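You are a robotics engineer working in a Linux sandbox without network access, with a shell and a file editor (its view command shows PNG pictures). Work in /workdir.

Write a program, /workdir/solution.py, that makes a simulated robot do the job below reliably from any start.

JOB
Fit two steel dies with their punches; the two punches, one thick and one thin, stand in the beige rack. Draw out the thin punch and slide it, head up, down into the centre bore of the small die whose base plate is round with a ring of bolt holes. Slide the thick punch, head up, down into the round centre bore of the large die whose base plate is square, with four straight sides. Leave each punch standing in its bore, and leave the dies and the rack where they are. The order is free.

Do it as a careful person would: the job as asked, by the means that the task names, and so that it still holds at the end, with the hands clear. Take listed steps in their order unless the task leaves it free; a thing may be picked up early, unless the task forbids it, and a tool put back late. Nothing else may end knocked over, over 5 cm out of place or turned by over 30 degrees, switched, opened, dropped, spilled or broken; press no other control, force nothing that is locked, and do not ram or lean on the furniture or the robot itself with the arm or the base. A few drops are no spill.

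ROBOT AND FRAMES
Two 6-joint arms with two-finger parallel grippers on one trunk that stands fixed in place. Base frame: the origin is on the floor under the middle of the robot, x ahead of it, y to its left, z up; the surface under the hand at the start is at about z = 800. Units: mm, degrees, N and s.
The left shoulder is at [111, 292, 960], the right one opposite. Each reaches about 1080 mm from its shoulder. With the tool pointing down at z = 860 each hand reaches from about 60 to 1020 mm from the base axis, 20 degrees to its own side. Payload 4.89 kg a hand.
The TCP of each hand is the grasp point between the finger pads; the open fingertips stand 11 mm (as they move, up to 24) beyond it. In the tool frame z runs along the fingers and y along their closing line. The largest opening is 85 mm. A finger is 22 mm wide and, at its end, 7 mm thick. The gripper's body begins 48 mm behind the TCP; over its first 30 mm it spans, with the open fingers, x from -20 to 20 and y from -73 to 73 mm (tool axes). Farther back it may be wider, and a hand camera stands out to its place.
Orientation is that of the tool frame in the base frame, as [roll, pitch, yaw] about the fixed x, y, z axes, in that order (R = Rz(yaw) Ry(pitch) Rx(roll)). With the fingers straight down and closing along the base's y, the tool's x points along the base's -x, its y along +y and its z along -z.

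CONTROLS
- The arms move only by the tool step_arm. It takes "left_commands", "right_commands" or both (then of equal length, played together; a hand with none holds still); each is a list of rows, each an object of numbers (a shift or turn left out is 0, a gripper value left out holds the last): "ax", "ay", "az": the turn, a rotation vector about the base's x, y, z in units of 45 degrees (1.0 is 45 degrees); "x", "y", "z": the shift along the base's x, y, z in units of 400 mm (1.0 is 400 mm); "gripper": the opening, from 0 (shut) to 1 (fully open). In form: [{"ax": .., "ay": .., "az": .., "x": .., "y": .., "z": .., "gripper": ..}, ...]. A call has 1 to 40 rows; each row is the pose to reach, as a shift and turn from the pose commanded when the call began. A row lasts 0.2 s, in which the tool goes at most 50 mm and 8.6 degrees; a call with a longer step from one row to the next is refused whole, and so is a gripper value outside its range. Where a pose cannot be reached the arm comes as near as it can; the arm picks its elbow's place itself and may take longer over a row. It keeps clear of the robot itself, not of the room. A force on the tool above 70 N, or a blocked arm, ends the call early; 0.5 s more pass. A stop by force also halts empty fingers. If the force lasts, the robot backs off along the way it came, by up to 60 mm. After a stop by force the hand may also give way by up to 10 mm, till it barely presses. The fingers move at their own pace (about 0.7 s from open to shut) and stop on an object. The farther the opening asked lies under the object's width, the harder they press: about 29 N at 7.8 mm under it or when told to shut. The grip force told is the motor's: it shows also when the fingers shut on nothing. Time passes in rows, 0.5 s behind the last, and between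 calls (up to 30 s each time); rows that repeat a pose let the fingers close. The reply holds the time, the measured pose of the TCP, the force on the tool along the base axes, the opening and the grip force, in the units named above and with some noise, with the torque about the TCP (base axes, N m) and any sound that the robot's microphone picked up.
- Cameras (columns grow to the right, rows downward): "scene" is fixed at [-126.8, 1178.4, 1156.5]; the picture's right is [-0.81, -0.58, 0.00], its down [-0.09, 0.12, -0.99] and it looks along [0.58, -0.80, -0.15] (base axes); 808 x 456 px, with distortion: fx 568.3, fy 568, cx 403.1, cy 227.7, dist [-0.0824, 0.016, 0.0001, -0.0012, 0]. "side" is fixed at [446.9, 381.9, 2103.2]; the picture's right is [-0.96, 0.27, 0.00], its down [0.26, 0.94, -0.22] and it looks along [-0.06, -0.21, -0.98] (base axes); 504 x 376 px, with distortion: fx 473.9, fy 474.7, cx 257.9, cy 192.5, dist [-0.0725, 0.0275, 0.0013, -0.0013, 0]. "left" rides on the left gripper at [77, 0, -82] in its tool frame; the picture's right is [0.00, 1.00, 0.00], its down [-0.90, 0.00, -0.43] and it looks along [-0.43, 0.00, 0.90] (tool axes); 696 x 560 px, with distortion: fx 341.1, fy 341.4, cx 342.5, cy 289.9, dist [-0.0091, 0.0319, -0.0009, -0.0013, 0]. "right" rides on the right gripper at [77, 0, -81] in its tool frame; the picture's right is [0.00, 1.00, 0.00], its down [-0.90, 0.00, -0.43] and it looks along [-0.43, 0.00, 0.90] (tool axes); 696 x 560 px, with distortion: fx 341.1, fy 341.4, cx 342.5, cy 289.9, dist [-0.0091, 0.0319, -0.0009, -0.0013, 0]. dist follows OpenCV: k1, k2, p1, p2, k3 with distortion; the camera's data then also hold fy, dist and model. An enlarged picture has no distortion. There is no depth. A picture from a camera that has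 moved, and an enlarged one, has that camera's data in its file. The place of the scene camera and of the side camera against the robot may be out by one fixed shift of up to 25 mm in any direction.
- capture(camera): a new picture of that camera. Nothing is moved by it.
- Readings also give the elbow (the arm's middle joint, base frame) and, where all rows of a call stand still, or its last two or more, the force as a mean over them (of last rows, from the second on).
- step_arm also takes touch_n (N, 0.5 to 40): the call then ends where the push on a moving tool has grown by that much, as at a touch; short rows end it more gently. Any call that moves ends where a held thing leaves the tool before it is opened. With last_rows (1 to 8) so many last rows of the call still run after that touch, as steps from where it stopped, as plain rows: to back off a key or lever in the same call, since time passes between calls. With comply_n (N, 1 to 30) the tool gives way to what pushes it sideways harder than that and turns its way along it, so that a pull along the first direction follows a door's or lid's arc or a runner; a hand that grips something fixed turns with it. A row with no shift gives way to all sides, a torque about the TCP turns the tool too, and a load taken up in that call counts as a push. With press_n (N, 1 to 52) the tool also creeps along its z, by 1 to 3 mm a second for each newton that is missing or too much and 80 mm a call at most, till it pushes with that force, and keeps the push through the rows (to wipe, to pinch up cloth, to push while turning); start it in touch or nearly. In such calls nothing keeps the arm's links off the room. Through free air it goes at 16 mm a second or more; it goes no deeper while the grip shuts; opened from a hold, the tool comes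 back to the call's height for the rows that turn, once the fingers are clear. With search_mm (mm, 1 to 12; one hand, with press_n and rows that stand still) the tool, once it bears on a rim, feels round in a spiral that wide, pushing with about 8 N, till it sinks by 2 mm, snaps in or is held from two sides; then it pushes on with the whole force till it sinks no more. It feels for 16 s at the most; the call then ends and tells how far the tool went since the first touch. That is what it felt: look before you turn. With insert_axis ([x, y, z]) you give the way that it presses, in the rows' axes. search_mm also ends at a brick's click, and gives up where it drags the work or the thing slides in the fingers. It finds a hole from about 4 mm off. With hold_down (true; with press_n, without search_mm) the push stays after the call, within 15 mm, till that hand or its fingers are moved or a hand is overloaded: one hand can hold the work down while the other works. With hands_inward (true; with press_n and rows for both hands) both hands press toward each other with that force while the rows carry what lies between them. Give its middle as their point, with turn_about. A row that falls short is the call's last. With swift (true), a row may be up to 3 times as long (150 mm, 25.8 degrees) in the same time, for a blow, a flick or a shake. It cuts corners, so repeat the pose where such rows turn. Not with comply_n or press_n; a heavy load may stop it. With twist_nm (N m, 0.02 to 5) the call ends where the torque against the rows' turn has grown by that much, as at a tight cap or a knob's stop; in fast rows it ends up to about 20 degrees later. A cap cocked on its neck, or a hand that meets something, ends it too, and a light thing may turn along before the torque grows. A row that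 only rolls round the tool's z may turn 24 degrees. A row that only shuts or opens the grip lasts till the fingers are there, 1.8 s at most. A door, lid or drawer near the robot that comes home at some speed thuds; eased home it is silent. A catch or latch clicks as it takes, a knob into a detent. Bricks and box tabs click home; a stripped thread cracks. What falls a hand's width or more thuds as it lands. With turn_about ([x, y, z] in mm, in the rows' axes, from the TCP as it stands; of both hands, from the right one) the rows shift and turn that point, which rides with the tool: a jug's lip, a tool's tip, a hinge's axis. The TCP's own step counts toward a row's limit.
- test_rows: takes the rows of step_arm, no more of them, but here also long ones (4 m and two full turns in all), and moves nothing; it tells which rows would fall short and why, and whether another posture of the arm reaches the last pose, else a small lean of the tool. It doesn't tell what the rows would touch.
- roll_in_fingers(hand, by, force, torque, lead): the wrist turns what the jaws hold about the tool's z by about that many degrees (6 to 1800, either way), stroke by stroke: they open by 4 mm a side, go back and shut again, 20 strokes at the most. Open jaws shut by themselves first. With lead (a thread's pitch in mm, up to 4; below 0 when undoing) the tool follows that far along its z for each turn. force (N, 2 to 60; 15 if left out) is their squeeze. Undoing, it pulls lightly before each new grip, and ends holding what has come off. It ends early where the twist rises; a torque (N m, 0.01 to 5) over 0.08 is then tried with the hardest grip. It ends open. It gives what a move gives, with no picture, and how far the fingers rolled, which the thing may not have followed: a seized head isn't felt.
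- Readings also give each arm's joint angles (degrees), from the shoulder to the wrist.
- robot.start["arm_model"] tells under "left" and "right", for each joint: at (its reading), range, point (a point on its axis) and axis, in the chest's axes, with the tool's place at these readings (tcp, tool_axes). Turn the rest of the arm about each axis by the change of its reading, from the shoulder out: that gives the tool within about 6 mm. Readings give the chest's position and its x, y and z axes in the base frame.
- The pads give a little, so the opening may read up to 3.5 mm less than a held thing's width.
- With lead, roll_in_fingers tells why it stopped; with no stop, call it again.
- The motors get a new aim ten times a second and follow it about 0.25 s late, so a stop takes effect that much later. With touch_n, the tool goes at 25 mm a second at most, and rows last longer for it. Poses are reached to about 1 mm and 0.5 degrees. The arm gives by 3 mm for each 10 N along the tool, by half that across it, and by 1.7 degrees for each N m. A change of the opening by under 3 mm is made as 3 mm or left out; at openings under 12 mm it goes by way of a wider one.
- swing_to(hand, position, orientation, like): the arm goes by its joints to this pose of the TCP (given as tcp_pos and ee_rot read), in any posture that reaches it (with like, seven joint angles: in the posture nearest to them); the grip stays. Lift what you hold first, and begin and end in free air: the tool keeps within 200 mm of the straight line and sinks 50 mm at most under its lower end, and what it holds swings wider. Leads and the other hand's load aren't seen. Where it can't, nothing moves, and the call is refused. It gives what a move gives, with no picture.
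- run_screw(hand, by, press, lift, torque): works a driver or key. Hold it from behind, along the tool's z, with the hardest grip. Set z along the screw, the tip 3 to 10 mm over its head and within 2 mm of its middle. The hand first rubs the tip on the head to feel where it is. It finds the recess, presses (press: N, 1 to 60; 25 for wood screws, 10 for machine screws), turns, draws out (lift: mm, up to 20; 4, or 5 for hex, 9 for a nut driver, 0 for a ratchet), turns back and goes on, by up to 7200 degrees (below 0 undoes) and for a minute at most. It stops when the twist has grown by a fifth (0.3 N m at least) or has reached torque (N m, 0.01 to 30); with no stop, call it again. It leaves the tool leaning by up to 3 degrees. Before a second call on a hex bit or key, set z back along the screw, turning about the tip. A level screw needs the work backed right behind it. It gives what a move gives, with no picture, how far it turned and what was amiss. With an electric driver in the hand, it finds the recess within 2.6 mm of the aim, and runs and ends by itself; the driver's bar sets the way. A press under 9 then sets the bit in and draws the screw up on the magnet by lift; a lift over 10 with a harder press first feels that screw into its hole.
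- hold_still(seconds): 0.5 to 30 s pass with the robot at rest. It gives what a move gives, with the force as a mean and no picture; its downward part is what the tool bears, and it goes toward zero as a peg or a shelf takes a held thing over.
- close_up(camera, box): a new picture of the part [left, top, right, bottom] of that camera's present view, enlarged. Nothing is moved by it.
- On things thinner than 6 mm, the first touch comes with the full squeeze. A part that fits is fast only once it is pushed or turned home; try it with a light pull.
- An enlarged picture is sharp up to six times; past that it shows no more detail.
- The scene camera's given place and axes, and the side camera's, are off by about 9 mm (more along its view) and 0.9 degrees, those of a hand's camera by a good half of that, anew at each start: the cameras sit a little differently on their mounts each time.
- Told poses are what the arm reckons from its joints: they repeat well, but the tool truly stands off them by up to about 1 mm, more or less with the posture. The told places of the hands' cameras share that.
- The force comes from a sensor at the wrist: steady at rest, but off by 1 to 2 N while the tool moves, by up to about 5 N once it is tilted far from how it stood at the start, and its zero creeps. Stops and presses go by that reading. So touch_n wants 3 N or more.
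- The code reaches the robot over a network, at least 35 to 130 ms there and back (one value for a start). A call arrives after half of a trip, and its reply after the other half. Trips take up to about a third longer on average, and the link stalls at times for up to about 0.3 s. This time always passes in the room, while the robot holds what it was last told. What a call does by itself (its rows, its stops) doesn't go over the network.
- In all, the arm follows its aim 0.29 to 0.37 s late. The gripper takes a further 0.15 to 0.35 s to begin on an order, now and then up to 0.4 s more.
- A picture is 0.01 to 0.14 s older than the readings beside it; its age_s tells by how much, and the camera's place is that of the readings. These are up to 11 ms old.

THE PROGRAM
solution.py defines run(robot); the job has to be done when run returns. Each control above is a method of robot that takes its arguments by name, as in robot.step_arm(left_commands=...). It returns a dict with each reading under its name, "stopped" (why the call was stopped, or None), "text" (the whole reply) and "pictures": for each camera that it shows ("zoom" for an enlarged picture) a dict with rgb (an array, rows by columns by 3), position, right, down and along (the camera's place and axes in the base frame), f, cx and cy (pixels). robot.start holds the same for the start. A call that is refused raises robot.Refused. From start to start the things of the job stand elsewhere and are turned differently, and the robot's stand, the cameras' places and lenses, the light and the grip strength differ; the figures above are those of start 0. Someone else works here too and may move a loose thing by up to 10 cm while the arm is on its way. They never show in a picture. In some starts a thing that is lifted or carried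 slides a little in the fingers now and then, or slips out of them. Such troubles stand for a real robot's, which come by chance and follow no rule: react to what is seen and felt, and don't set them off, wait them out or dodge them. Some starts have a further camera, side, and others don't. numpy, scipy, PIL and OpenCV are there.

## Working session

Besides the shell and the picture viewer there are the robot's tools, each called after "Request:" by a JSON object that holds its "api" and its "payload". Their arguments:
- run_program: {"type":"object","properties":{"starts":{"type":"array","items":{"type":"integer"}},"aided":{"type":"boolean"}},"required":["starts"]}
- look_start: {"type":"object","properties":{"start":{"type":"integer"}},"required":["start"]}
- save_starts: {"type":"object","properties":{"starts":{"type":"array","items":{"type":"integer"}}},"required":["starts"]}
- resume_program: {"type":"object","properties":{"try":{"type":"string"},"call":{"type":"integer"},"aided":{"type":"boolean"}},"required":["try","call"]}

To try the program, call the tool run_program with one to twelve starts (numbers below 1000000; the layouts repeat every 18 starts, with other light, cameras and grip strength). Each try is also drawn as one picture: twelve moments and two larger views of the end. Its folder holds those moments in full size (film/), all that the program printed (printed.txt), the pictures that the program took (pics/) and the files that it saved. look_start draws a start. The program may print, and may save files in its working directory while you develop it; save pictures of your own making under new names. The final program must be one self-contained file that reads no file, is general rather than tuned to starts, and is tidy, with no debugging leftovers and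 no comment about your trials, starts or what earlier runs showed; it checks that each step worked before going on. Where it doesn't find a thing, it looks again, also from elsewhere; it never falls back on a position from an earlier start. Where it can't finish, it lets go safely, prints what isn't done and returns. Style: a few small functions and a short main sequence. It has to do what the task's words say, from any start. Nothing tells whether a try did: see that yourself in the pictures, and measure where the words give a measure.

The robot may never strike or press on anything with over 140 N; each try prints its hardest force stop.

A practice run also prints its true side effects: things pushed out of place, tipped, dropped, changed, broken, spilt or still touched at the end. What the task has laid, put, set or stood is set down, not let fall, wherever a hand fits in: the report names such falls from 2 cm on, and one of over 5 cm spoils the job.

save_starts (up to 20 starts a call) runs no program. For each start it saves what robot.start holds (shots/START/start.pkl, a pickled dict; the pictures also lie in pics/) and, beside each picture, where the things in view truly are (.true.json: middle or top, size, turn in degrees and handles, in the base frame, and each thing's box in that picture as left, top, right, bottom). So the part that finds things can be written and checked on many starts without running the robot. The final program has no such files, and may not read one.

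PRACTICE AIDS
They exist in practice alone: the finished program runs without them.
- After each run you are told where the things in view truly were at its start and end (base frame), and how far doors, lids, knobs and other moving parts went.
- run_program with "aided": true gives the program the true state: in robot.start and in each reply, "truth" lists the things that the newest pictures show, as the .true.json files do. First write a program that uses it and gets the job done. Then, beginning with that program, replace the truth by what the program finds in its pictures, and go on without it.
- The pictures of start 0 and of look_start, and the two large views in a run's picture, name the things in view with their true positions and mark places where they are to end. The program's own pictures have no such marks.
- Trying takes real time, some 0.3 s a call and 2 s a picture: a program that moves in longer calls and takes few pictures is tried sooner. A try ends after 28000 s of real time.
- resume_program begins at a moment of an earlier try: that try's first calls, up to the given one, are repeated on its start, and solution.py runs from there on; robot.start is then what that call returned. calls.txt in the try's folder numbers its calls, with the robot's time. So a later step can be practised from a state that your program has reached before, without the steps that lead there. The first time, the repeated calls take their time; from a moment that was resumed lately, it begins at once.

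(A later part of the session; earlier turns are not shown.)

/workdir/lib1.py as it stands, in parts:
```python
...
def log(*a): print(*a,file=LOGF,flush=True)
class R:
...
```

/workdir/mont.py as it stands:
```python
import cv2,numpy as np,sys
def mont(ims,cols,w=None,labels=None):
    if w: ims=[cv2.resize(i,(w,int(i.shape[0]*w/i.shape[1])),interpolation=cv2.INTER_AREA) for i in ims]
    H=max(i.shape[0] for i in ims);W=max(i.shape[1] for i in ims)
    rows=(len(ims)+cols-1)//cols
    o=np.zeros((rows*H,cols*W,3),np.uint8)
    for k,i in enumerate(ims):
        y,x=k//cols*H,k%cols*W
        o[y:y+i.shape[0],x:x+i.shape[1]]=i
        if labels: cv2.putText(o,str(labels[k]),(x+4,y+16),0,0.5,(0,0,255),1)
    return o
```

```bash
cd /workdir; cat > data.py <<'E'
import pickle,cv2,numpy as np
def load(run):
    D=pickle.load(open(f'runs/{run}/pics.pkl','rb'))
    for d in D: d['pic']['rgb']=cv2.imdecode(d['pic']['rgb'],1)
    return D
def bgr(p): return np.ascontiguousarray(p[...,::-1])
E
python3 -c "
from data import *;from mont import *
D=load('005_start17')
print([d['tag'] for d in D])
cv2.imwrite('view/a.png',mont([bgr(d['pic']['rgb']) for d in D if d['tag']!='survey'],6,340,[d['tag'] for d in D if d['tag']!='survey']))
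"; grep -c search runs/005*/log.txt; cut -c1-150 runs/005_start16/log.txt | tail -14
```

```text
['survey', 'survey', 'top4', 'top1', 'cal', 'cal', 'cal', 'cal', 'cal', 'cal', 'cal', 'cal', 'cal', 'cal', 'rack', 'head', 'pregrip', 'lifted', 'overdie', 'hover', 'in', 'done', 'donetop', 'rack', 'head', 'pregrip', 'lifted', 'overdie', 'hover', 'in', 'done', 'donetop']
runs/005_start13/log.txt:0
runs/005_start14/log.txt:0
runs/005_start15/log.txt:0
runs/005_start16/log.txt:0
runs/005_start17/log.txt:1
runs/005_start24/log.txt:0
move left [ 475. -130.  945.] err [ 0.   0.  -0.3] [ 0.1  0.1 -0. ] F [-0.4, 0.1, 0.8] w 40.4 0.0 t 67.5 None
move left [ 398. -130.  935.] err [-0.1  0.4  0. ] [ 0.1 -0.   0. ] F [0.3, 0.6, 0.8] w 40.4 0.0 t 68.9 None
move left [ 398. -130.  875.] err [ 0.4  0.2 -0.4] [ 0.1 -0.   0. ] F [-0.2, 0.8, 0.4] w 40.4 0.1 t 72.3 None
move left [ 398. -130.  875.] err [ 0.4  0.2 -0.4] [ 0.1 -0.   0. ] F [-0.3, 0.6, 0.3] w 12.0 28.1 t 74.4 None
move left [ 398. -130.  915.] err [0.3 0.4 0.2] [ 0.1 -0.   0. ] F [-0.3, 0.0, -1.8] w 12.0 28.4 t 76.2 None
move left [ 398. -130.  990.] err [-0.3  0.5 -0.6] [ 0.2  0.1 -0. ] F [0.0, 0.9, -1.1] w 12.0 28.3 t 77.5 None
move left [467. 298. 990.] err [-0.5  0.2  0. ] [ 0.1  0.1 -0. ] F [-0.3, -0.3, -0.8] w 12.0 28.7 t 80.5 None
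move left [467.  298.  958.5] err [-0.2  0.   0. ] [ 0.1  0.1 -0. ] F [0.1, 0.5, -0.3] w 12.0 28.4 t 81.8 None
move left [467.  298.  931.5] err [ 0.1 -0.1 -0.5] [ 0.1  0.1 -0. ] F [-0.4, 0.5, 0.0] w 12.0 28.3 t 83.0 None
move left [467.  298.  914.5] err [0. 0. 0.] [ 0.1  0.1 -0. ] F [0.0, 0.2, -0.9] w 12.0 28.5 t 84.7 None
move left [467. 298. 882.] err [ 0.2  0.  -0.3] [ 0.1  0.1 -0. ] F [-0.5, 0.5, -0.7] w 12.0 28.8 t 87.1 None
move left [467. 298. 882.] err [ 0.2  0.  -0.3] [ 0.1  0.1 -0. ] F [-0.4, 0.2, 0.1] w 40.8 0.2 t 89.3 None
move left [467. 298. 980.] err [0.1 0.1 0. ] [ 0.1  0.1 -0. ] F [0.0, 0.1, -0.2] w 40.8 0.1 t 90.8 None
move left [544. 298. 945.] err [ 0.8 -0.1 -0.5] [ 0.1  0.1 -0. ] F [-0.3, 0.2, 0.3] w 40.4 0.1 t 92.2 None
```

View /workdir/view/a.png

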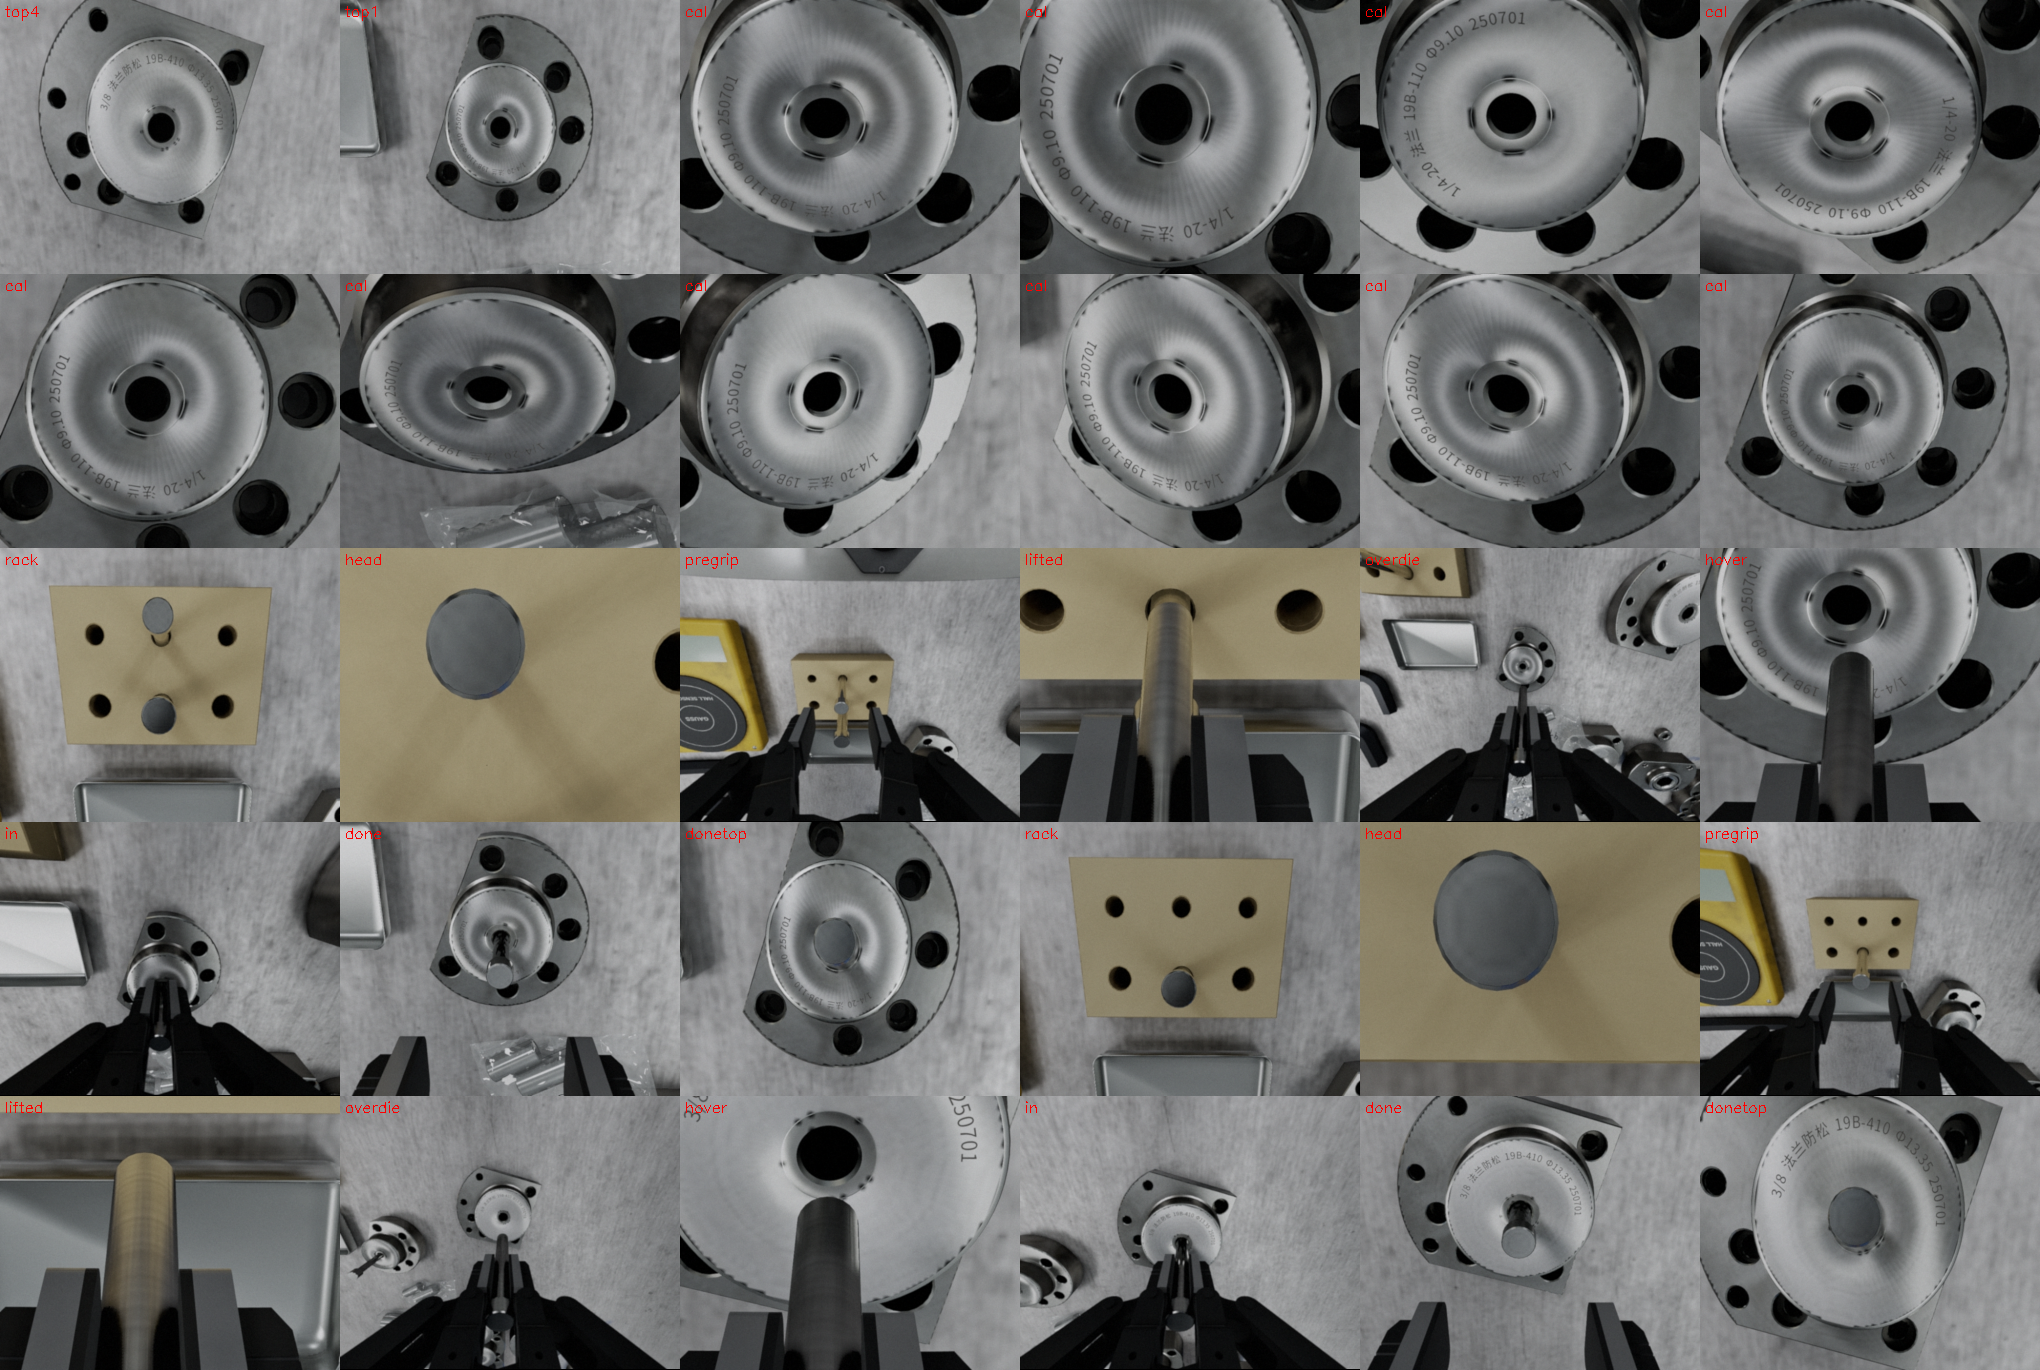

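```bash
cd /workdir; cat > vis.py <<'E'
import cv2, numpy as np
from scipy.optimize import least_squares
from scipy.spatial.transform import Rotation
class View:
    def __init__(self,pic,mount=np.zeros(6)):
        self.pic=pic
        axes=np.array([pic['right'],pic['down'],pic['along']],float).T
        axes=Rotation.from_matrix(axes).as_matrix()
        self.position=np.array(pic['position'],float)+axes@mount[:3]
        self.axes=axes@Rotation.from_rotvec(mount[3:],degrees=True).as_matrix()
        self.K=np.array([[pic['f'],0,pic['cx']],[0,pic.get('fy',pic['f']),pic['cy']],[0,0,1.]])
        self.dist=np.array(pic.get('dist',np.zeros(5)),float)
        self.rgb=pic['rgb'].astype(np.float32); self.grey=self.rgb.mean(2)
    def project(self,P):
        c=(np.asarray(P,float)-self.position)@self.axes
        z=np.maximum(c[...,2],1e-3); x=np.clip(c[...,0]/z,-2,2); y=np.clip(c[...,1]/z,-2,2)
        k1,k2,p1,p2,k3=self.dist; r=x*x+y*y; g=1+r*(k1+r*(k2+r*k3))
        xd=x*g+2*p1*x*y+p2*(r+2*x*x); yd=y*g+p1*(r+2*y*y)+2*p2*x*y
        return np.stack([self.K[0,0]*xd+self.K[0,2],self.K[1,1]*yd+self.K[1,2]],-1)
    def ray(self,uv):
        n=cv2.undistortPoints(np.asarray(uv,float).reshape(-1,1,2),self.K,self.dist).reshape(np.shape(uv))
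        return np.concatenate([n,np.ones_like(n[...,:1])],-1)@self.axes.T
    def at_height(self,uv,z):
        d=self.ray(uv); return self.position+d*((z-self.position[2])/d[...,2:])
    def sample(self,P,img=None):
        img=self.grey if img is None else img
        uv=self.project(P).astype(np.float32); sh=uv.shape[:-1]
        o=cv2.remap(img,uv.reshape(-1,sh[-1],2),None,cv2.INTER_LINEAR,borderMode=cv2.BORDER_CONSTANT,borderValue=(np.nan,)*4)
        return o.reshape(sh+img.shape[2:])
    def plan(self,c,half,res,img=None):
        t=np.arange(-half,half+1e-6,res); X,Y=np.meshgrid(t,t,indexing='ij')
        G=np.stack([X,Y,0*X],-1)+c
        return self.sample(G,img),G
def circle_fit(P,scale=0.15,r=None):
    c=P.mean(0); r0=np.linalg.norm(P-c,axis=1).mean()
    s=least_squares(lambda q:np.linalg.norm(P-q[:2],axis=1)-q[2],[*c,r0],loss='cauchy',f_scale=scale)
    return s.x[:2],s.x[2],np.mean(np.abs(s.fun)<2*scale)
def bore(v,c,r,reach=14):
    im,G=v.plan(c,reach+r,0.25); im=np.nan_to_num(im,nan=np.nanmedian(im))
    k=int(r*1.2/0.25)|1
    b=cv2.blur(im,(k,k)); n=int(r/0.25); b=b[n:-n,n:-n]
    c=G[n:-n,n:-n][np.unravel_index(np.argmin(b),b.shape)]
    a=np.linspace(0,2*np.pi,90,endpoint=False); U=np.stack([np.cos(a),np.sin(a),0*a],-1)
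    for it in range(3):
        t=np.arange(0.3*r,r+2.5,0.04)
        pr=v.sample(c+U[:,None]*t[None,:,None])
        dark=np.median(pr[:,:5]); br=np.median(pr[:,-25:],axis=1)
        lvl=dark+0.5*(br-dark)
        below=pr<lvl[:,None]
        i=len(t)-1-np.argmax(below[:,::-1],axis=1)
        P=c[:2]+U[:,:2]*t[i][:,None]
        xy,rad,q=circle_fit(P); c=np.array([*xy,c[2]])
    return c,rad,q
def calibrate(pics,uvs,P0):
    def res(q):
        e=[(View0(p,q[3:]).project(q[:3])-uv)/p['f']*200/0.2 for p,uv in zip(pics,uvs)]
        return np.concatenate(e+[q[3:6]/4,q[6:]/0.5])
    s=least_squares(res,np.r_[P0,np.zeros(6)],x_scale=[1,1,1,1,1,1,.2,.2,.2])
    return s
def View0(p,m):
    q=dict(p);q['rgb']=np.zeros((1,1,3));return View(q,m)
E
cat > t1.py <<'E'
from vis import *; from data import *
np.set_printoptions(precision=2,suppress=True,linewidth=160)
M={}
for run in('005_start13','005_start16','005_start17','005_start24'):
    D=load(run); C=[d for d in D if d['tag']=='cal']
    B=np.array(C[0]['T']['19b-110 die bore']['top']);B[2]=844
    for sub in (range(10),(0,1,2,3,4,5),(0,2,3,4,5,6,7),(0,1,2,3,6,7,9)):
        uv=[];pics=[];rr=[]
        for i in sub:
            d=C[i];v=View(d['pic']); c,r,q=bore(v,B,5.3,12); uv.append(v.project(c));pics.append(d['pic']);rr.append((r,q))
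        s=calibrate(pics,uv,B)
        print(run,s.x[:3]-B,s.x[3:],'res',np.abs(s.fun[:-6]).max()*0.2,np.sqrt(np.diag(np.linalg.inv(s.jac.T@s.jac)))[:3])
        if len(sub)==10: M[run]=s.x[3:]; print(s.fun[:-6]*0.2); print(np.array([bore(View(d['pic'],s.x[3:]),s.x[:3],5.3,3)[1:] for d in C]).T)
pickle.dump(M,open('M.pkl','wb'))
E
python3 t1.py
```

```text
005_start13 [ 0.37 -0.37 -1.26] [ 1.74 -2.97  3.44 -0.22  0.39 -0.51] res 0.24793454274566049 [0.13 0.13 0.26]
[ 0.11  0.06  0.   -0.05 -0.06 -0.12 -0.12  0.    0.25 -0.07 -0.19 -0.   -0.01  0.12  0.02  0.03  0.06  0.   -0.03  0.04]
[[4.63 5.27 5.21 4.68 5.25 4.3  4.54 4.52 4.6  5.24]
 [0.63 0.86 0.62 0.69 0.82 0.74 0.61 0.62 0.64 0.54]]
005_start13 [ 0.37 -0.37 -1.3 ] [ 1.7  -2.    3.22  0.07  0.4  -0.48] res 0.2565318895458836 [0.13 0.14 0.4 ]
005_start13 [ 0.36 -0.37 -1.27] [ 1.71 -2.12  2.96  0.03  0.4  -0.47] res 0.2587381144130971 [0.13 0.14 0.3 ]
005_start13 [ 0.35 -0.35 -1.19] [ 1.84 -2.93  3.14 -0.22  0.35 -0.43] res 0.14900116049391568 [0.13 0.14 0.34]
005_start16 [-0.36 -0.17 -0.99] [-1.55 -2.44  2.55  0.07 -0.15 -0.6 ] res 0.5510870306220897 [0.13 0.13 0.26]
[-0.08 -0.3   0.14  0.1  -0.13  0.05  0.07  0.21 -0.04 -0.05  0.01  0.07 -0.03 -0.55  0.09  0.15 -0.13  0.32  0.11 -0.01]
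[[5.24 5.27 5.04 4.72 5.29 4.3  5.18 4.57 5.21 5.2 ]
 [0.71 0.88 0.53 0.62 0.92 0.74 0.59 0.63 0.58 0.72]]
005_start16 [-0.37 -0.08 -1.09] [-2.32 -2.41  2.81  0.1   0.07 -0.27] res 0.31558249737363986 [0.13 0.14 0.39]
005_start16 [-0.33 -0.15 -1.09] [-2.17 -1.99  0.63  0.21  0.   -0.08] res 0.43411229715162003 [0.13 0.14 0.3 ]
005_start16 [-0.33 -0.14 -0.84] [-1.75 -2.38  2.87  0.09 -0.1  -0.36] res 0.47888962951315234 [0.13 0.14 0.34]
005_start17 [-0.02 -0.36 -1.78] [ 3.57  4.34  0.87  0.27  0.42 -0.33] res 0.24017937022500427 [0.13 0.13 0.26]
[-0.02  0.24 -0.    0.05 -0.04 -0.08 -0.07  0.06 -0.11 -0.23  0.2  -0.08 -0.03 -0.22  0.13  0.13 -0.11  0.13  0.07 -0.02]
[[4.69 5.26 5.13 4.92 5.23 4.34 4.56 4.51 4.7  5.17]
 [0.66 0.87 0.63 0.63 0.82 0.73 0.64 0.66 0.67 0.7 ]]
005_start17 [-0.01 -0.33 -2.  ] [ 3.35  3.85  1.28  0.16  0.47 -0.21] res 0.2630512978563114 [0.14 0.14 0.39]
005_start17 [-0.   -0.37 -1.67] [3.62 3.98 2.47 0.18 0.36 0.14] res 0.2756301913505632 [0.13 0.14 0.3 ]
005_start17 [-0.03 -0.35 -1.6 ] [ 3.4   4.41  0.69  0.26  0.46 -0.23] res 0.24771348519718794 [0.13 0.14 0.34]
005_start24 [ 0.3  -0.44 -0.86] [  1.33  -4.28 -14.46  -0.22   0.25   0.16] res 0.5002528983455797 [0.14 0.14 0.28]
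[-0.2   0.28  0.01 -0.11  0.4   0.09  0.18 -0.24 -0.3   0.26  0.08 -0.5   0.13 -0.15 -0.48  0.26  0.07  0.11  0.11  0.01]
[[4.67 5.29 4.71 5.23 5.27 4.33 4.5  4.53 4.66 5.25]
 [0.66 0.9  0.68 0.6  0.86 0.72 0.58 0.62 0.64 0.57]]
005_start24 [ 0.37 -0.43  0.2 ] [  2.6   -2.54 -15.36   0.12  -0.07   0.03] res 0.32304510533930325 [0.14 0.15 0.42]
005_start24 [ 0.27 -0.46 -0.72] [  3.23  -3.51 -12.35  -0.02  -0.27   0.22] res 0.4907625094453436 [0.14 0.15 0.32]
005_start24 [ 0.34 -0.46 -1.72] [  1.31  -4.44 -13.76  -0.19   0.26   0.14] res 0.3435645494207492 [0.14 0.15 0.36]
```

```bash
cd /workdir; cat >> vis.py <<'E'
def bore2(v,c,r,ch=0.75,reach=14,free=False):
    im,G=v.plan(c,reach+r,0.25); im=np.nan_to_num(im,nan=np.nanmedian(im))
    k=int(r*1.3/0.25)|1
    b=cv2.blur(im,(k,k)); n=int(r/0.25); b=b[n:-n,n:-n]
    c=G[n:-n,n:-n][np.unravel_index(np.argmin(b),b.shape)]
    a=np.linspace(0,2*np.pi,90,endpoint=False); U=np.stack([np.cos(a),np.sin(a),0*a],-1)
    sh=(v.position-c)[:2]/(v.position-c)[2]
    for it in range(3):
        t=np.arange(0.3*r,r+2.5,0.04)
        pr=v.sample(c+U[:,None]*t[None,:,None])
        g=cv2.GaussianBlur(np.gradient(pr,axis=1),(0,0),2.5,sigmaY=0.3)
        dark=np.median(pr[:,:5]); br=np.median(pr[:,-25:],axis=1)
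        g[pr>(dark+0.85*(br-dark))[:,None]]=0
        P=c[:2]+U[:,:2]*t[np.argmax(g,axis=1)][:,None]
        def res(q):
            rr,cc=(q[2],q[3]) if free else (r,ch)
            o=np.linalg.norm(P-q[:2],axis=1)-rr; i=np.linalg.norm(P-q[:2]-sh*cc,axis=1)-(rr-cc)
            return np.where(np.abs(o)<np.abs(i),o,i)
        if it==0:
            c=np.array([*circle_fit(P,1.0)[0],c[2]]); continue
        best=None
        for st in (0,-0.5,-1.0):
            s=least_squares(res,[*(c[:2]+(st*sh if it==1 else 0)),r,ch][:4 if free else 2],loss='cauchy',f_scale=0.1)
            if best is None or s.cost<best.cost: best=s
        c=np.array([*best.x[:2],c[2]])
    return c,best.x[2:],np.mean(np.abs(best.fun)<0.2)
E
sed -i 's#q\[3:6\]/4#q[3:6]/[5,5,9]#' vis.py
cat > t1.py <<'E'
from vis import *; from data import *
np.set_printoptions(precision=2,suppress=True,linewidth=160)
M={}
for run in('005_start13','005_start16','005_start17','005_start24'):
    D=load(run); C=[d for d in D if d['tag']=='cal']
    B0=np.array(C[0]['T']['19b-110 die bore']['top']);B0[2]=844
    for sub in (range(10),(0,1,2,3,4,5),(0,2,3,4,5,6,7),(0,1,2,3,6,7,9),(1,2,3,5,9)):
        m=np.zeros(6);B=B0
        for it in range(2):
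            uv=[];pics=[];rr=[]
            for i in sub:
                d=C[i];v=View(d['pic'],m); c,r,q=bore2(v,B,5.3,reach=12); uv.append(v.project(c));pics.append(d['pic'])
            s=calibrate(pics,uv,B);m=s.x[3:];B=s.x[:3]
        print(run,s.x[:3]-B0,s.x[3:],'res %.2f'%(np.abs(s.fun[:-6]).max()*0.2),np.sqrt(np.diag(np.linalg.inv(s.jac.T@s.jac)))[:3])
        if len(sub)==10: M[run]=s.x; print(s.fun[:-6]*0.2); print(np.array([np.r_[bore2(View(d['pic'],s.x[3:]),s.x[:3],5.3,reach=3,free=True)[1:]] for d in C]).T)
pickle.dump(M,open('M.pkl','wb'))
E
python3 t1.py
```

```text
005_start13 [ 0.39 -0.5  -0.64] [ 1.76 -3.53  3.8  -0.37  0.35 -0.5 ] res 0.23 [0.13 0.13 0.26]
[ 0.07 -0.01 -0.07 -0.04 -0.01 -0.02 -0.01 -0.03  0.23 -0.03 -0.2   0.09 -0.03  0.1   0.06 -0.03  0.03 -0.09 -0.04  0.07]
[[5.19 5.27 5.23 5.23 5.25 5.24 5.21 5.17 5.18 5.32]
 [0.6  0.75 0.9  0.64 0.75 0.97 0.75 0.71 0.63 0.63]
 [0.97 1.   1.   0.91 1.   1.   0.99 1.   1.   0.9 ]]
005_start13 [ 0.37 -0.52 -0.78] [ 1.81 -2.56  3.62 -0.08  0.34 -0.56] res 0.20 [0.13 0.14 0.4 ]
005_start13 [ 0.4  -0.65 -0.61] [ 2.04 -2.02  3.92  0.04  0.24 -0.45] res 0.24 [0.13 0.14 0.3 ]
005_start13 [ 0.38 -0.5  -0.52] [ 1.85 -3.13  3.53 -0.27  0.32 -0.51] res 0.10 [0.13 0.14 0.34]
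005_start13 [ 0.39 -0.44 -0.92] [ 1.77 -3.29  3.95 -0.27  0.32 -0.39] res 0.10 [0.14 0.15 0.68]
005_start16 [ 0.02  0.1  -0.5 ] [-1.2  -2.11  2.84  0.06 -0.15 -0.58] res 0.34 [0.13 0.13 0.26]
[-0.18 -0.17  0.04  0.05 -0.04  0.15  0.13  0.14 -0.11 -0.04 -0.03 -0.06  0.12 -0.34  0.11  0.07 -0.07  0.19  0.03  0.01]
[[5.26 5.27 5.23 5.28 5.27 5.26 5.24 5.23 5.25 5.23]
 [0.94 0.75 0.62 0.67 0.75 0.98 0.94 0.93 0.94 0.88]
 [1.   1.   0.91 0.91 1.   1.   1.   1.   1.   1.  ]]
005_start16 [ 0.02  0.17 -0.45] [-1.87 -1.71  2.83  0.17  0.03 -0.32] res 0.20 [0.13 0.14 0.39]
005_start16 [ 0.    0.18 -0.52] [-1.8  -1.74  0.96  0.19  0.01 -0.02] res 0.33 [0.13 0.14 0.31]
005_start16 [ 0.05  0.1  -0.51] [-1.33 -2.08  3.03  0.07 -0.11 -0.48] res 0.32 [0.13 0.14 0.34]
005_start16 [-0.06  0.13  0.14] [-1.28 -1.52  1.72  0.11 -0.13 -0.47] res 0.05 [0.15 0.15 0.67]
005_start17 [ 0.07 -0.68 -1.1 ] [ 3.41  3.52  1.33  0.03  0.39 -0.34] res 0.20 [0.13 0.13 0.26]
[-0.02  0.18 -0.09  0.02  0.03  0.08  0.09  0.03 -0.16 -0.18  0.16 -0.06 -0.05 -0.2   0.09  0.04 -0.08  0.03  0.05  0.05]
[[5.21 5.26 5.21 5.22 5.23 5.26 5.22 5.23 5.21 5.2 ]
 [0.63 0.75 0.89 0.64 0.75 1.03 0.76 0.96 0.68 0.92]
 [0.91 1.   1.   0.88 1.   1.   0.92 1.   0.9  1.  ]]
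005_start17 [ 0.04 -0.67 -1.28] [ 3.6   3.94  1.47  0.17  0.34 -0.35] res 0.18 [0.14 0.14 0.39]
005_start17 [ 0.03 -0.71 -1.07] [4.03 4.09 3.29 0.23 0.18 0.04] res 0.20 [0.13 0.14 0.31]
005_start17 [ 0.04 -0.69 -0.96] [ 3.28  3.55  1.13  0.02  0.43 -0.35] res 0.24 [0.13 0.14 0.34]
005_start17 [ 0.04 -0.55 -1.18] [ 3.35  3.09  1.77 -0.04  0.44 -0.34] res 0.14 [0.15 0.15 0.66]
005_start24 [ 0.32 -0.28 -0.2 ] [  1.47  -4.42 -14.42  -0.27   0.25   0.22] res 0.45 [0.14 0.14 0.28]
[-0.16  0.16 -0.02 -0.02  0.32  0.05  0.12 -0.17 -0.25  0.27  0.15 -0.41  0.15 -0.19 -0.45  0.25  0.08  0.04  0.07  0.02]
[[5.25 5.27 5.25 5.26 5.27 5.26 5.22 5.27 5.21 5.27]
 [0.65 0.87 0.65 0.9  0.75 0.97 0.75 0.94 0.63 0.9 ]
 [0.92 1.   0.91 1.   1.   1.   1.   1.   0.99 1.  ]]
005_start24 [ 0.38 -0.28  0.81] [  2.55  -2.68 -15.4    0.08  -0.03   0.08] res 0.25 [0.14 0.15 0.42]
005_start24 [ 0.32 -0.32 -0.43] [  3.23  -3.38 -19.26   0.    -0.21   0.25] res 0.35 [0.15 0.15 0.34]
005_start24 [ 0.36 -0.3  -0.98] [  1.48  -4.57 -13.74  -0.23   0.25   0.18] res 0.27 [0.14 0.15 0.36]
005_start24 [ 0.44 -0.41  0.74] [  1.63  -4.08 -14.72  -0.27   0.25  -0.07] res 0.06 [0.16 0.16 0.73]
```

```bash
cd /workdir; cat > t2.py <<'E'
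from vis import *; from data import *; from mont import *
np.set_printoptions(precision=1,suppress=True,linewidth=160)
M=pickle.load(open('M.pkl','rb'))
def holes(v,c,half,thr=0.35,res=0.2):
    im,G=v.plan(c,half,res); ok=np.isfinite(im); lvl=np.nanmedian(im)*thr
    m=(np.nan_to_num(im,nan=255)<lvl).astype(np.uint8); m=cv2.morphologyEx(m,cv2.MORPH_OPEN,np.ones((5,5)))
    out=[]
    for k in cv2.findContours(m,cv2.RETR_EXTERNAL,cv2.CHAIN_APPROX_NONE)[0]:
        A=cv2.contourArea(k)*res*res
        if A<20: continue
        P=G[k[:,0,1],k[:,0,0],:2]; xy,r,q=circle_fit(P,0.2)
        if q>0.5: out.append([*(xy-c[:2]),r])
    return np.array(out)
ims=[]
for run in ('005_start13','005_start17'):
    D=load(run); m=M[run][3:]
    for tag,bn,z,r,zs in(('top4','19b-410 die bore',856,7.0,(826,829,832,835)),('top1','19b-110 die bore',844,5.25,(820,824,828))):
        d=[d for d in D if d['tag']==tag][0]; v=View(d['pic'],m)
        B=np.array(d['T'][bn]['top']);B[2]=z; B,rr,q=bore2(v,B,r,free=True); print(tag,B,rr,q,d['T'][bn]['yaw'])
        a=np.radians(d['T'][bn]['yaw']); Rm=np.array([[np.cos(a),np.sin(a)],[-np.sin(a),np.cos(a)]])
        d2=[d for d in D if d['tag']=='done'][1 if z==856 else 0]; v2=View(d2['pic'],m)
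        for zf in zs:
            c=np.array([*B[:2],zf]); H=holes(v,c,75); H2=holes(v2,c,75)
            dd=[H2[np.argmin(np.linalg.norm(H2[:,:2]-h[:2],axis=1)),:2]-h[:2] for h in H]
            print(zf,np.median([x for x in dd if np.linalg.norm(x)<4],0), sorted([tuple(np.round([*(Rm@h[:2]),h[2]],1).tolist()) for h in H]))
        t=np.arange(-75,75,0.25);X,Y=np.meshgrid(t,-t); P=np.concatenate([np.stack([X,Y],-1)@Rm,0*X[...,None]],-1)+[*B[:2],zs[1]]
        im=bgr(np.nan_to_num(v.sample(P,v.rgb)).astype(np.uint8))
        for k in range(-70,71,10):
            cv2.line(im,(300+4*k,0),(300+4*k,8),(0,0,255));cv2.line(im,(0,300+4*k),(8,300+4*k),(0,0,255))
        ims.append(im)
        # boss rim
        aa=np.linspace(0,2*np.pi,90);U=np.stack([np.cos(aa),np.sin(aa),0*aa],-1);tt=np.arange(20,42,0.25)
        pr=np.nanmean(v.sample(B+U[:,None]*tt[None,:,None]),0); g=np.gradient(pr); print('rim',tt[np.argsort(g)[:3]])
    for d in [d for d in D if d['tag']=='rack']:
        v=View(d['pic'],m); c=np.array(d['T']['punch rack']['centre']);c[2]=836
        print('rack',holes(v,c,60,0.75).tolist().__repr__()[:0],holes(v,c,60,0.7).ravel())
cv2.imwrite('view/a.png',mont(ims,4,480))
E
python3 t2.py
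```

```text
top4 [520.7 284.8 856. ] [6.9 0.8] 0.9777777777777777 153.0
826 [ 1.8 -0.4] [(-41.9, 45.9, 4.8), (-41.7, 22.5, 7.8), (-40.7, -29.7, 7.1), (-20.5, 45.0, 6.8), (-0.4, 0.2, 7.8), (0.2, 60.3, 4.8), (38.8, -30.5, 7.8), (40.8, 44.2, 4.7)]
829 [ 0.8 -0.3] [(-41.4, 45.3, 4.8), (-41.1, 22.2, 7.7), (-40.1, -29.5, 7.0), (-20.2, 44.5, 6.7), (-0.4, 0.1, 7.7), (0.3, 59.5, 4.7), (38.4, -30.2, 7.7), (40.3, 43.6, 4.7)]
832 [-0.2 -0.3] [(-40.8, 44.7, 4.7), (-40.6, 21.9, 7.6), (-39.5, -29.1, 6.9), (-19.9, 43.9, 6.6), (-0.3, 0.1, 7.6), (0.3, 58.7, 4.7), (37.9, -29.8, 7.6), (39.8, 43.1, 4.6)]
835 [-1.3 -0.3] [(-40.2, 44.1, 4.7), (-40.0, 21.6, 7.5), (-38.9, -28.8, 6.7), (-19.6, 43.3, 6.5), (-0.3, 0.1, 7.5), (0.4, 57.9, 4.6), (37.4, -29.4, 7.5), (39.3, 42.5, 4.6)]
rim [37.8 36.2 37.5]
top1 [529.5  92.6 844. ] [5.2 0.8] 1.0 -67.0
820 [ 1.2 -0.2] [(-36.1, -16.7, 7.0), (-32.9, 21.4, 6.8), (-11.5, 38.6, 6.7), (0.4, 0.1, 5.7), (32.7, -22.8, 7.0)]
824 [-0.1 -0.2] [(-35.5, -16.4, 6.9), (-32.4, 21.0, 6.7), (-11.3, 37.9, 6.6), (0.3, 0.1, 5.6), (32.0, -22.5, 6.9)]
828 [-1.3 -0.2] [(-35.0, -16.2, 6.7), (-31.8, 20.5, 6.6), (-11.2, 37.2, 6.5), (0.2, 0.1, 5.5), (31.4, -22.1, 6.7)]
rim [27.8 27.5 26.2]
rack  [ 26.9  -1.2  10.1  18.3  35.5   6.5  18.3 -36.1   6.4 -17.3  -0.3   5.3 -17.4  35.5   5.  -17.5 -36.1   5. ]
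rack  [ 27.   -1.4  10.1  18.4  35.3   6.5  18.3 -36.3   6.4  18.3  -0.6   6.9 -17.4  35.4   5.  -17.5  -0.4   5.  -17.6 -36.2   5. ]
top4 [539.4 145.5 856. ] [6.8 0.8] 0.9777777777777777 166.0
826 [ 1.9 -0.3] [(-41.9, 46.3, 4.7), (-41.8, 22.9, 7.8), (-40.9, -29.2, 7.4), (-20.4, 45.5, 6.7), (0.4, 60.8, 4.8), (0.5, 0.7, 7.7), (38.9, -30.6, 7.9), (41.1, 44.3, 4.8)]
829 [ 0.9 -0.3] [(-41.5, 45.6, 4.7), (-41.3, 22.6, 7.7), (-40.4, -28.9, 7.3), (-20.2, 44.8, 6.6), (0.4, 0.7, 7.6), (0.4, 59.9, 4.7), (38.5, -30.4, 7.8), (40.6, 43.7, 4.7)]
832 [-0.1 -0.2] [(-41.0, 45.0, 4.6), (-40.9, 22.2, 7.6), (-39.9, -28.6, 7.2), (-20.0, 44.2, 6.5), (0.4, 0.6, 7.5), (0.4, 59.1, 4.7), (37.9, -30.0, 7.7), (40.0, 43.1, 4.7)]
835 [-1.2 -0.2] [(-40.5, 44.4, 4.5), (-40.4, 21.9, 7.5), (-39.5, -28.3, 7.1), (-19.8, 43.6, 6.5), (0.3, 0.5, 7.4), (0.3, 58.3, 4.6), (37.4, -29.7, 7.6), (39.5, 42.5, 4.6)]
rim [37.8 38.  37.5]
top1 [607.  -48.8 844. ] [5.1 0.8] 1.0 -17.0
820 [1.2 0.2] [(-36.4, -16.6, 6.9), (-32.6, 21.4, 6.9), (-11.1, 38.2, 6.9), (-0.3, -0.6, 5.6), (18.3, 35.3, 6.9), (32.5, -23.5, 6.8), (36.1, 14.5, 6.9)]
824 [-0.1  0.2] [(-35.7, -16.2, 6.8), (-32.1, 21.2, 6.8), (-10.9, 37.7, 6.8), (-0.2, -0.5, 5.5), (18.1, 34.8, 6.8), (32.0, -23.1, 6.7), (35.5, 14.4, 6.8)]
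828 [-1.4  0.2] [(-35.1, -15.8, 6.7), (-31.5, 20.9, 6.7), (-10.6, 37.1, 6.6), (-0.2, -0.4, 5.4), (17.8, 34.2, 6.7), (31.5, -22.6, 6.6), (35.0, 14.2, 6.7)]
rim [27.8 27.5 28. ]
rack  [ 17.7  35.    6.6  17.6 -36.7   6.5  23.1  -2.4  10.2 -18.2  -0.6   5.5 -18.2  35.2   5.1 -18.3 -36.7   5. ]
rack  [ 17.8  35.    6.5  17.8 -36.7   6.5  23.6  -2.6  10.3 -18.   35.    5.  -18.1  -0.8   5.  -18.1 -36.7   5. ]
```

View /workdir/view/a.png

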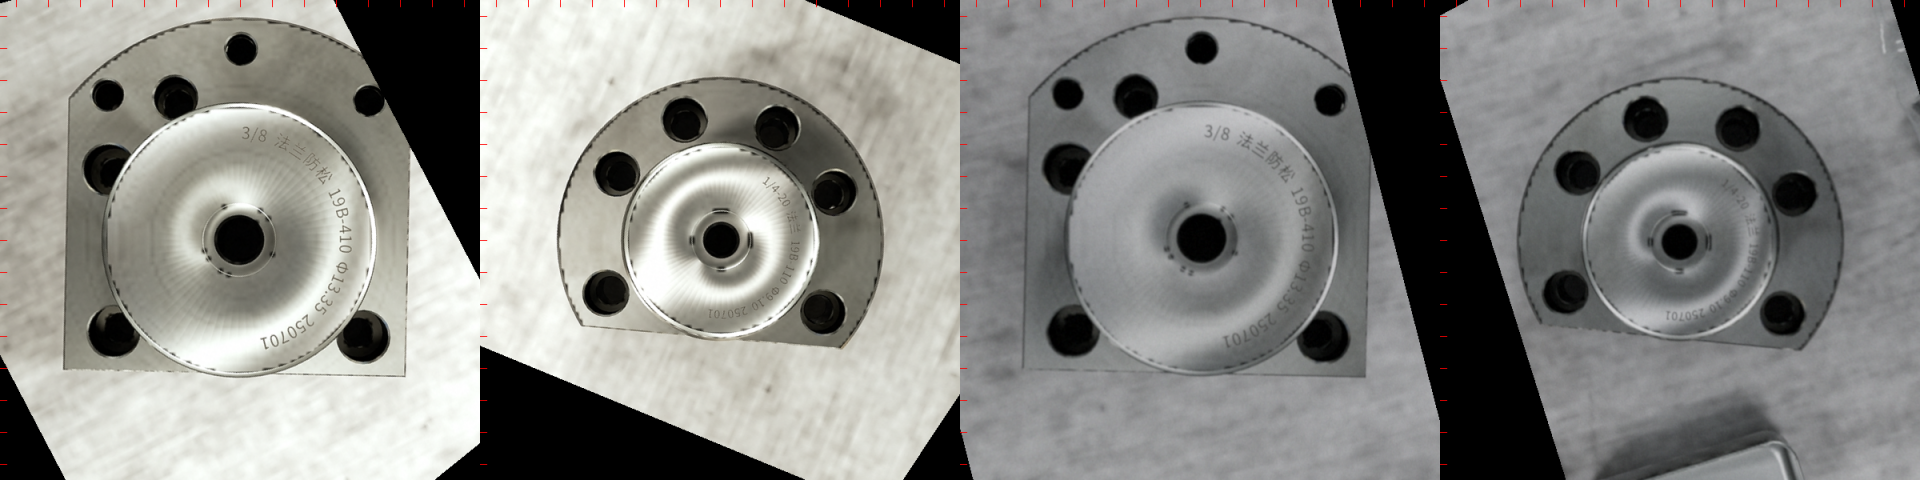

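```bash
cd /workdir; cat > t3.py <<'E'
from vis import *; from data import *; from truth import truth
np.set_printoptions(precision=2,suppress=True,linewidth=160)
import glob,json
def stat(pic,T,name):
    v=View(pic); c=np.array(T['punch rack']['centre']);c[2]=836
    w=np.median(v.rgb.reshape(-1,3),0); 
    a=np.nanmedian(v.sample(c+np.array([[[x,y,0] for x in(-30,0,30) for y in(-50,-18,18,50)]]),v.rgb)[0],0)
    y=np.nanmedian(v.sample(c+np.array([[[x,y,-3] for x in(-70,-60,-20) for y in(-128,-130)]]),v.rgb)[0],0)
    b=a/w; y2=y/w
    if np.isfinite(a).all(): print(name,w,a,'g/r %.2f b/r %.2f | yellow %.2f %.2f'%(b[1]/b[0],b[2]/b[0],y2[1]/y2[0],y2[2]/y2[0]))
import warnings; warnings.simplefilter('ignore')
for s in range(1,13):
    L=pickle.load(open(f'runs/004_start{s}/log.pkl','rb')); F=sorted(glob.glob(f'runs/004_start{s}/pics/*left.png'))[1:]
    for l,f in list(zip(L,F))[1:2]:
        l['pic']['rgb']=cv2.imread(f)[...,::-1]; stat(l['pic'],l['T'],f'{s} {l["tag"]}')
for run in ('005_start13','005_start16','005_start17','005_start24'):
    for d in load(run):
        if d['tag'] in('survey','pregrip') and 'punch rack' in d['T']: stat(d['pic'],d['T'],run[4:]+d['tag'])
from mont import *
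M=pickle.load(open('M.pkl','rb')); ims=[]
for run in ('005_start13','005_start16','005_start24'):
    for k,d in enumerate([d for d in load(run) if d['tag']=='hover']):
        v=View(d['pic'],M[run][3:]); R=Rotation.from_euler('xyz',d['rot'],degrees=True); r=(4.35,5.9)[k]
        im=bgr(d['pic']['rgb']); a=np.linspace(-np.pi/2,np.pi/2,15)
        P=[[r*np.cos(t),r*np.sin(t),67] for t in a]+[[(r-1)*np.cos(t),(r-1)*np.sin(t),70] for t in a]+[[0.4,s*r,z] for s in(-1,1) for z in range(40,67,3)]
        for u in v.project(R.apply(P)+d['tcp']): cv2.circle(im,tuple(np.round(u).astype(int)),1,(0,0,255),-1)
        print(run,np.array(d['T'][('thin punch','thick punch')[k]]['centre'])-d['tcp'])
        ims.append(cv2.resize(im[150:450,220:480],None,fx=1.3,fy=1.3))
cv2.imwrite('view/a.png',mont(ims,6))
E
python3 t3.py
```

```text
1 above rack [151. 142. 116.] [177.59 155.31 103.79] g/r 0.93 b/r 0.76 | yellow 0.90 0.37
2 above rack [174. 167. 147.] [206.34 187.81 137.05] g/r 0.95 b/r 0.79 | yellow 0.91 0.49
3 above rack [177. 173. 156.] [196.16 178.87 133.4 ] g/r 0.93 b/r 0.77 | yellow 0.90 0.45
4 above rack [153. 152. 123.] [190.74 172.64 113.67] g/r 0.91 b/r 0.74 | yellow 0.95 0.51
5 above rack [158. 153. 139.] [193.25 177.72 133.62] g/r 0.95 b/r 0.79 | yellow 0.90 0.39
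6 above rack [197. 195. 181.] [227.79 213.2  178.11] g/r 0.95 b/r 0.85 | yellow 0.87 0.33
7 above rack [169. 165. 147.] [179.21 161.56 116.36] g/r 0.92 b/r 0.75 | yellow 0.86 0.29
8 above rack [169. 175. 161.] [182.5  178.91 134.8 ] g/r 0.95 b/r 0.78 | yellow 0.92 0.44
9 above rack [202. 196. 173.] [218.38 198.61 147.97] g/r 0.94 b/r 0.79 | yellow 0.90 0.40
10 above rack [170. 163. 141.] [185.65 166.13 118.89] g/r 0.93 b/r 0.77 | yellow 0.92 0.43
11 above rack [159. 153. 135.] [165.83 147.83 101.68] g/r 0.93 b/r 0.72 | yellow 0.89 0.38
12 above rack [174. 178. 163.] [191.04 184.42 148.09] g/r 0.94 b/r 0.83 | yellow 0.91 0.49
start13survey [196. 196. 185.] [210.62 194.58 139.12] g/r 0.92 b/r 0.70 | yellow nan nan
start13survey [191. 190. 176.] [206.16 190.24 136.28] g/r 0.93 b/r 0.72 | yellow 0.91 0.36
start13pregrip [209. 203. 169.] [217.83 200.46 142.88] g/r 0.95 b/r 0.81 | yellow 0.93 0.40
start13pregrip [198. 191. 151.] [207.66 192.5  137.91] g/r 0.96 b/r 0.87 | yellow 0.92 0.41
start16survey [147. 151. 146.] [160.47 149.3  106.79] g/r 0.91 b/r 0.67 | yellow nan nan
start16survey [145. 148. 138.] [171.79 161.38 117.38] g/r 0.92 b/r 0.72 | yellow 0.91 0.34
start16pregrip [146. 146. 124.] [167.07 156.09 112.09] g/r 0.93 b/r 0.79 | yellow 0.89 0.43
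start16pregrip [152. 154. 130.] [181.22 170.94 124.06] g/r 0.93 b/r 0.80 | yellow 0.86 0.39
start17survey [135. 138. 139.] [124.1  112.    85.94] g/r 0.88 b/r 0.67 | yellow nan nan
start17survey [123. 124. 123.] [138.22 129.24 101.56] g/r 0.93 b/r 0.73 | yellow 0.88 0.37
start17pregrip [135. 135. 124.] [150.16 139.61 109.13] g/r 0.93 b/r 0.79 | yellow 0.91 0.48
start17pregrip [130. 129. 116.] [146.19 136.58 108.69] g/r 0.94 b/r 0.83 | yellow 0.90 0.44
start24survey [140. 139. 133.] [179.39 166.21 127.16] g/r 0.93 b/r 0.75 | yellow 0.88 0.40
start24pregrip [157. 154. 139.] [186.78 172.96 131.22] g/r 0.94 b/r 0.79 | yellow 0.90 0.46
start24pregrip [148. 145. 129.] [180.35 165.34 126.18] g/r 0.94 b/r 0.80 | yellow 0.90 0.49
005_start13 [  1.   -0.2 -21.8]
005_start13 [  0.3   0.2 -24.7]
005_start16 [ -0.1  -0.6 -24.2]
005_start16 [  0.2   0.  -20.5]
005_start24 [ -0.8   0.2 -21.4]
005_start24 [ -0.6  -0.1 -21. ]
```

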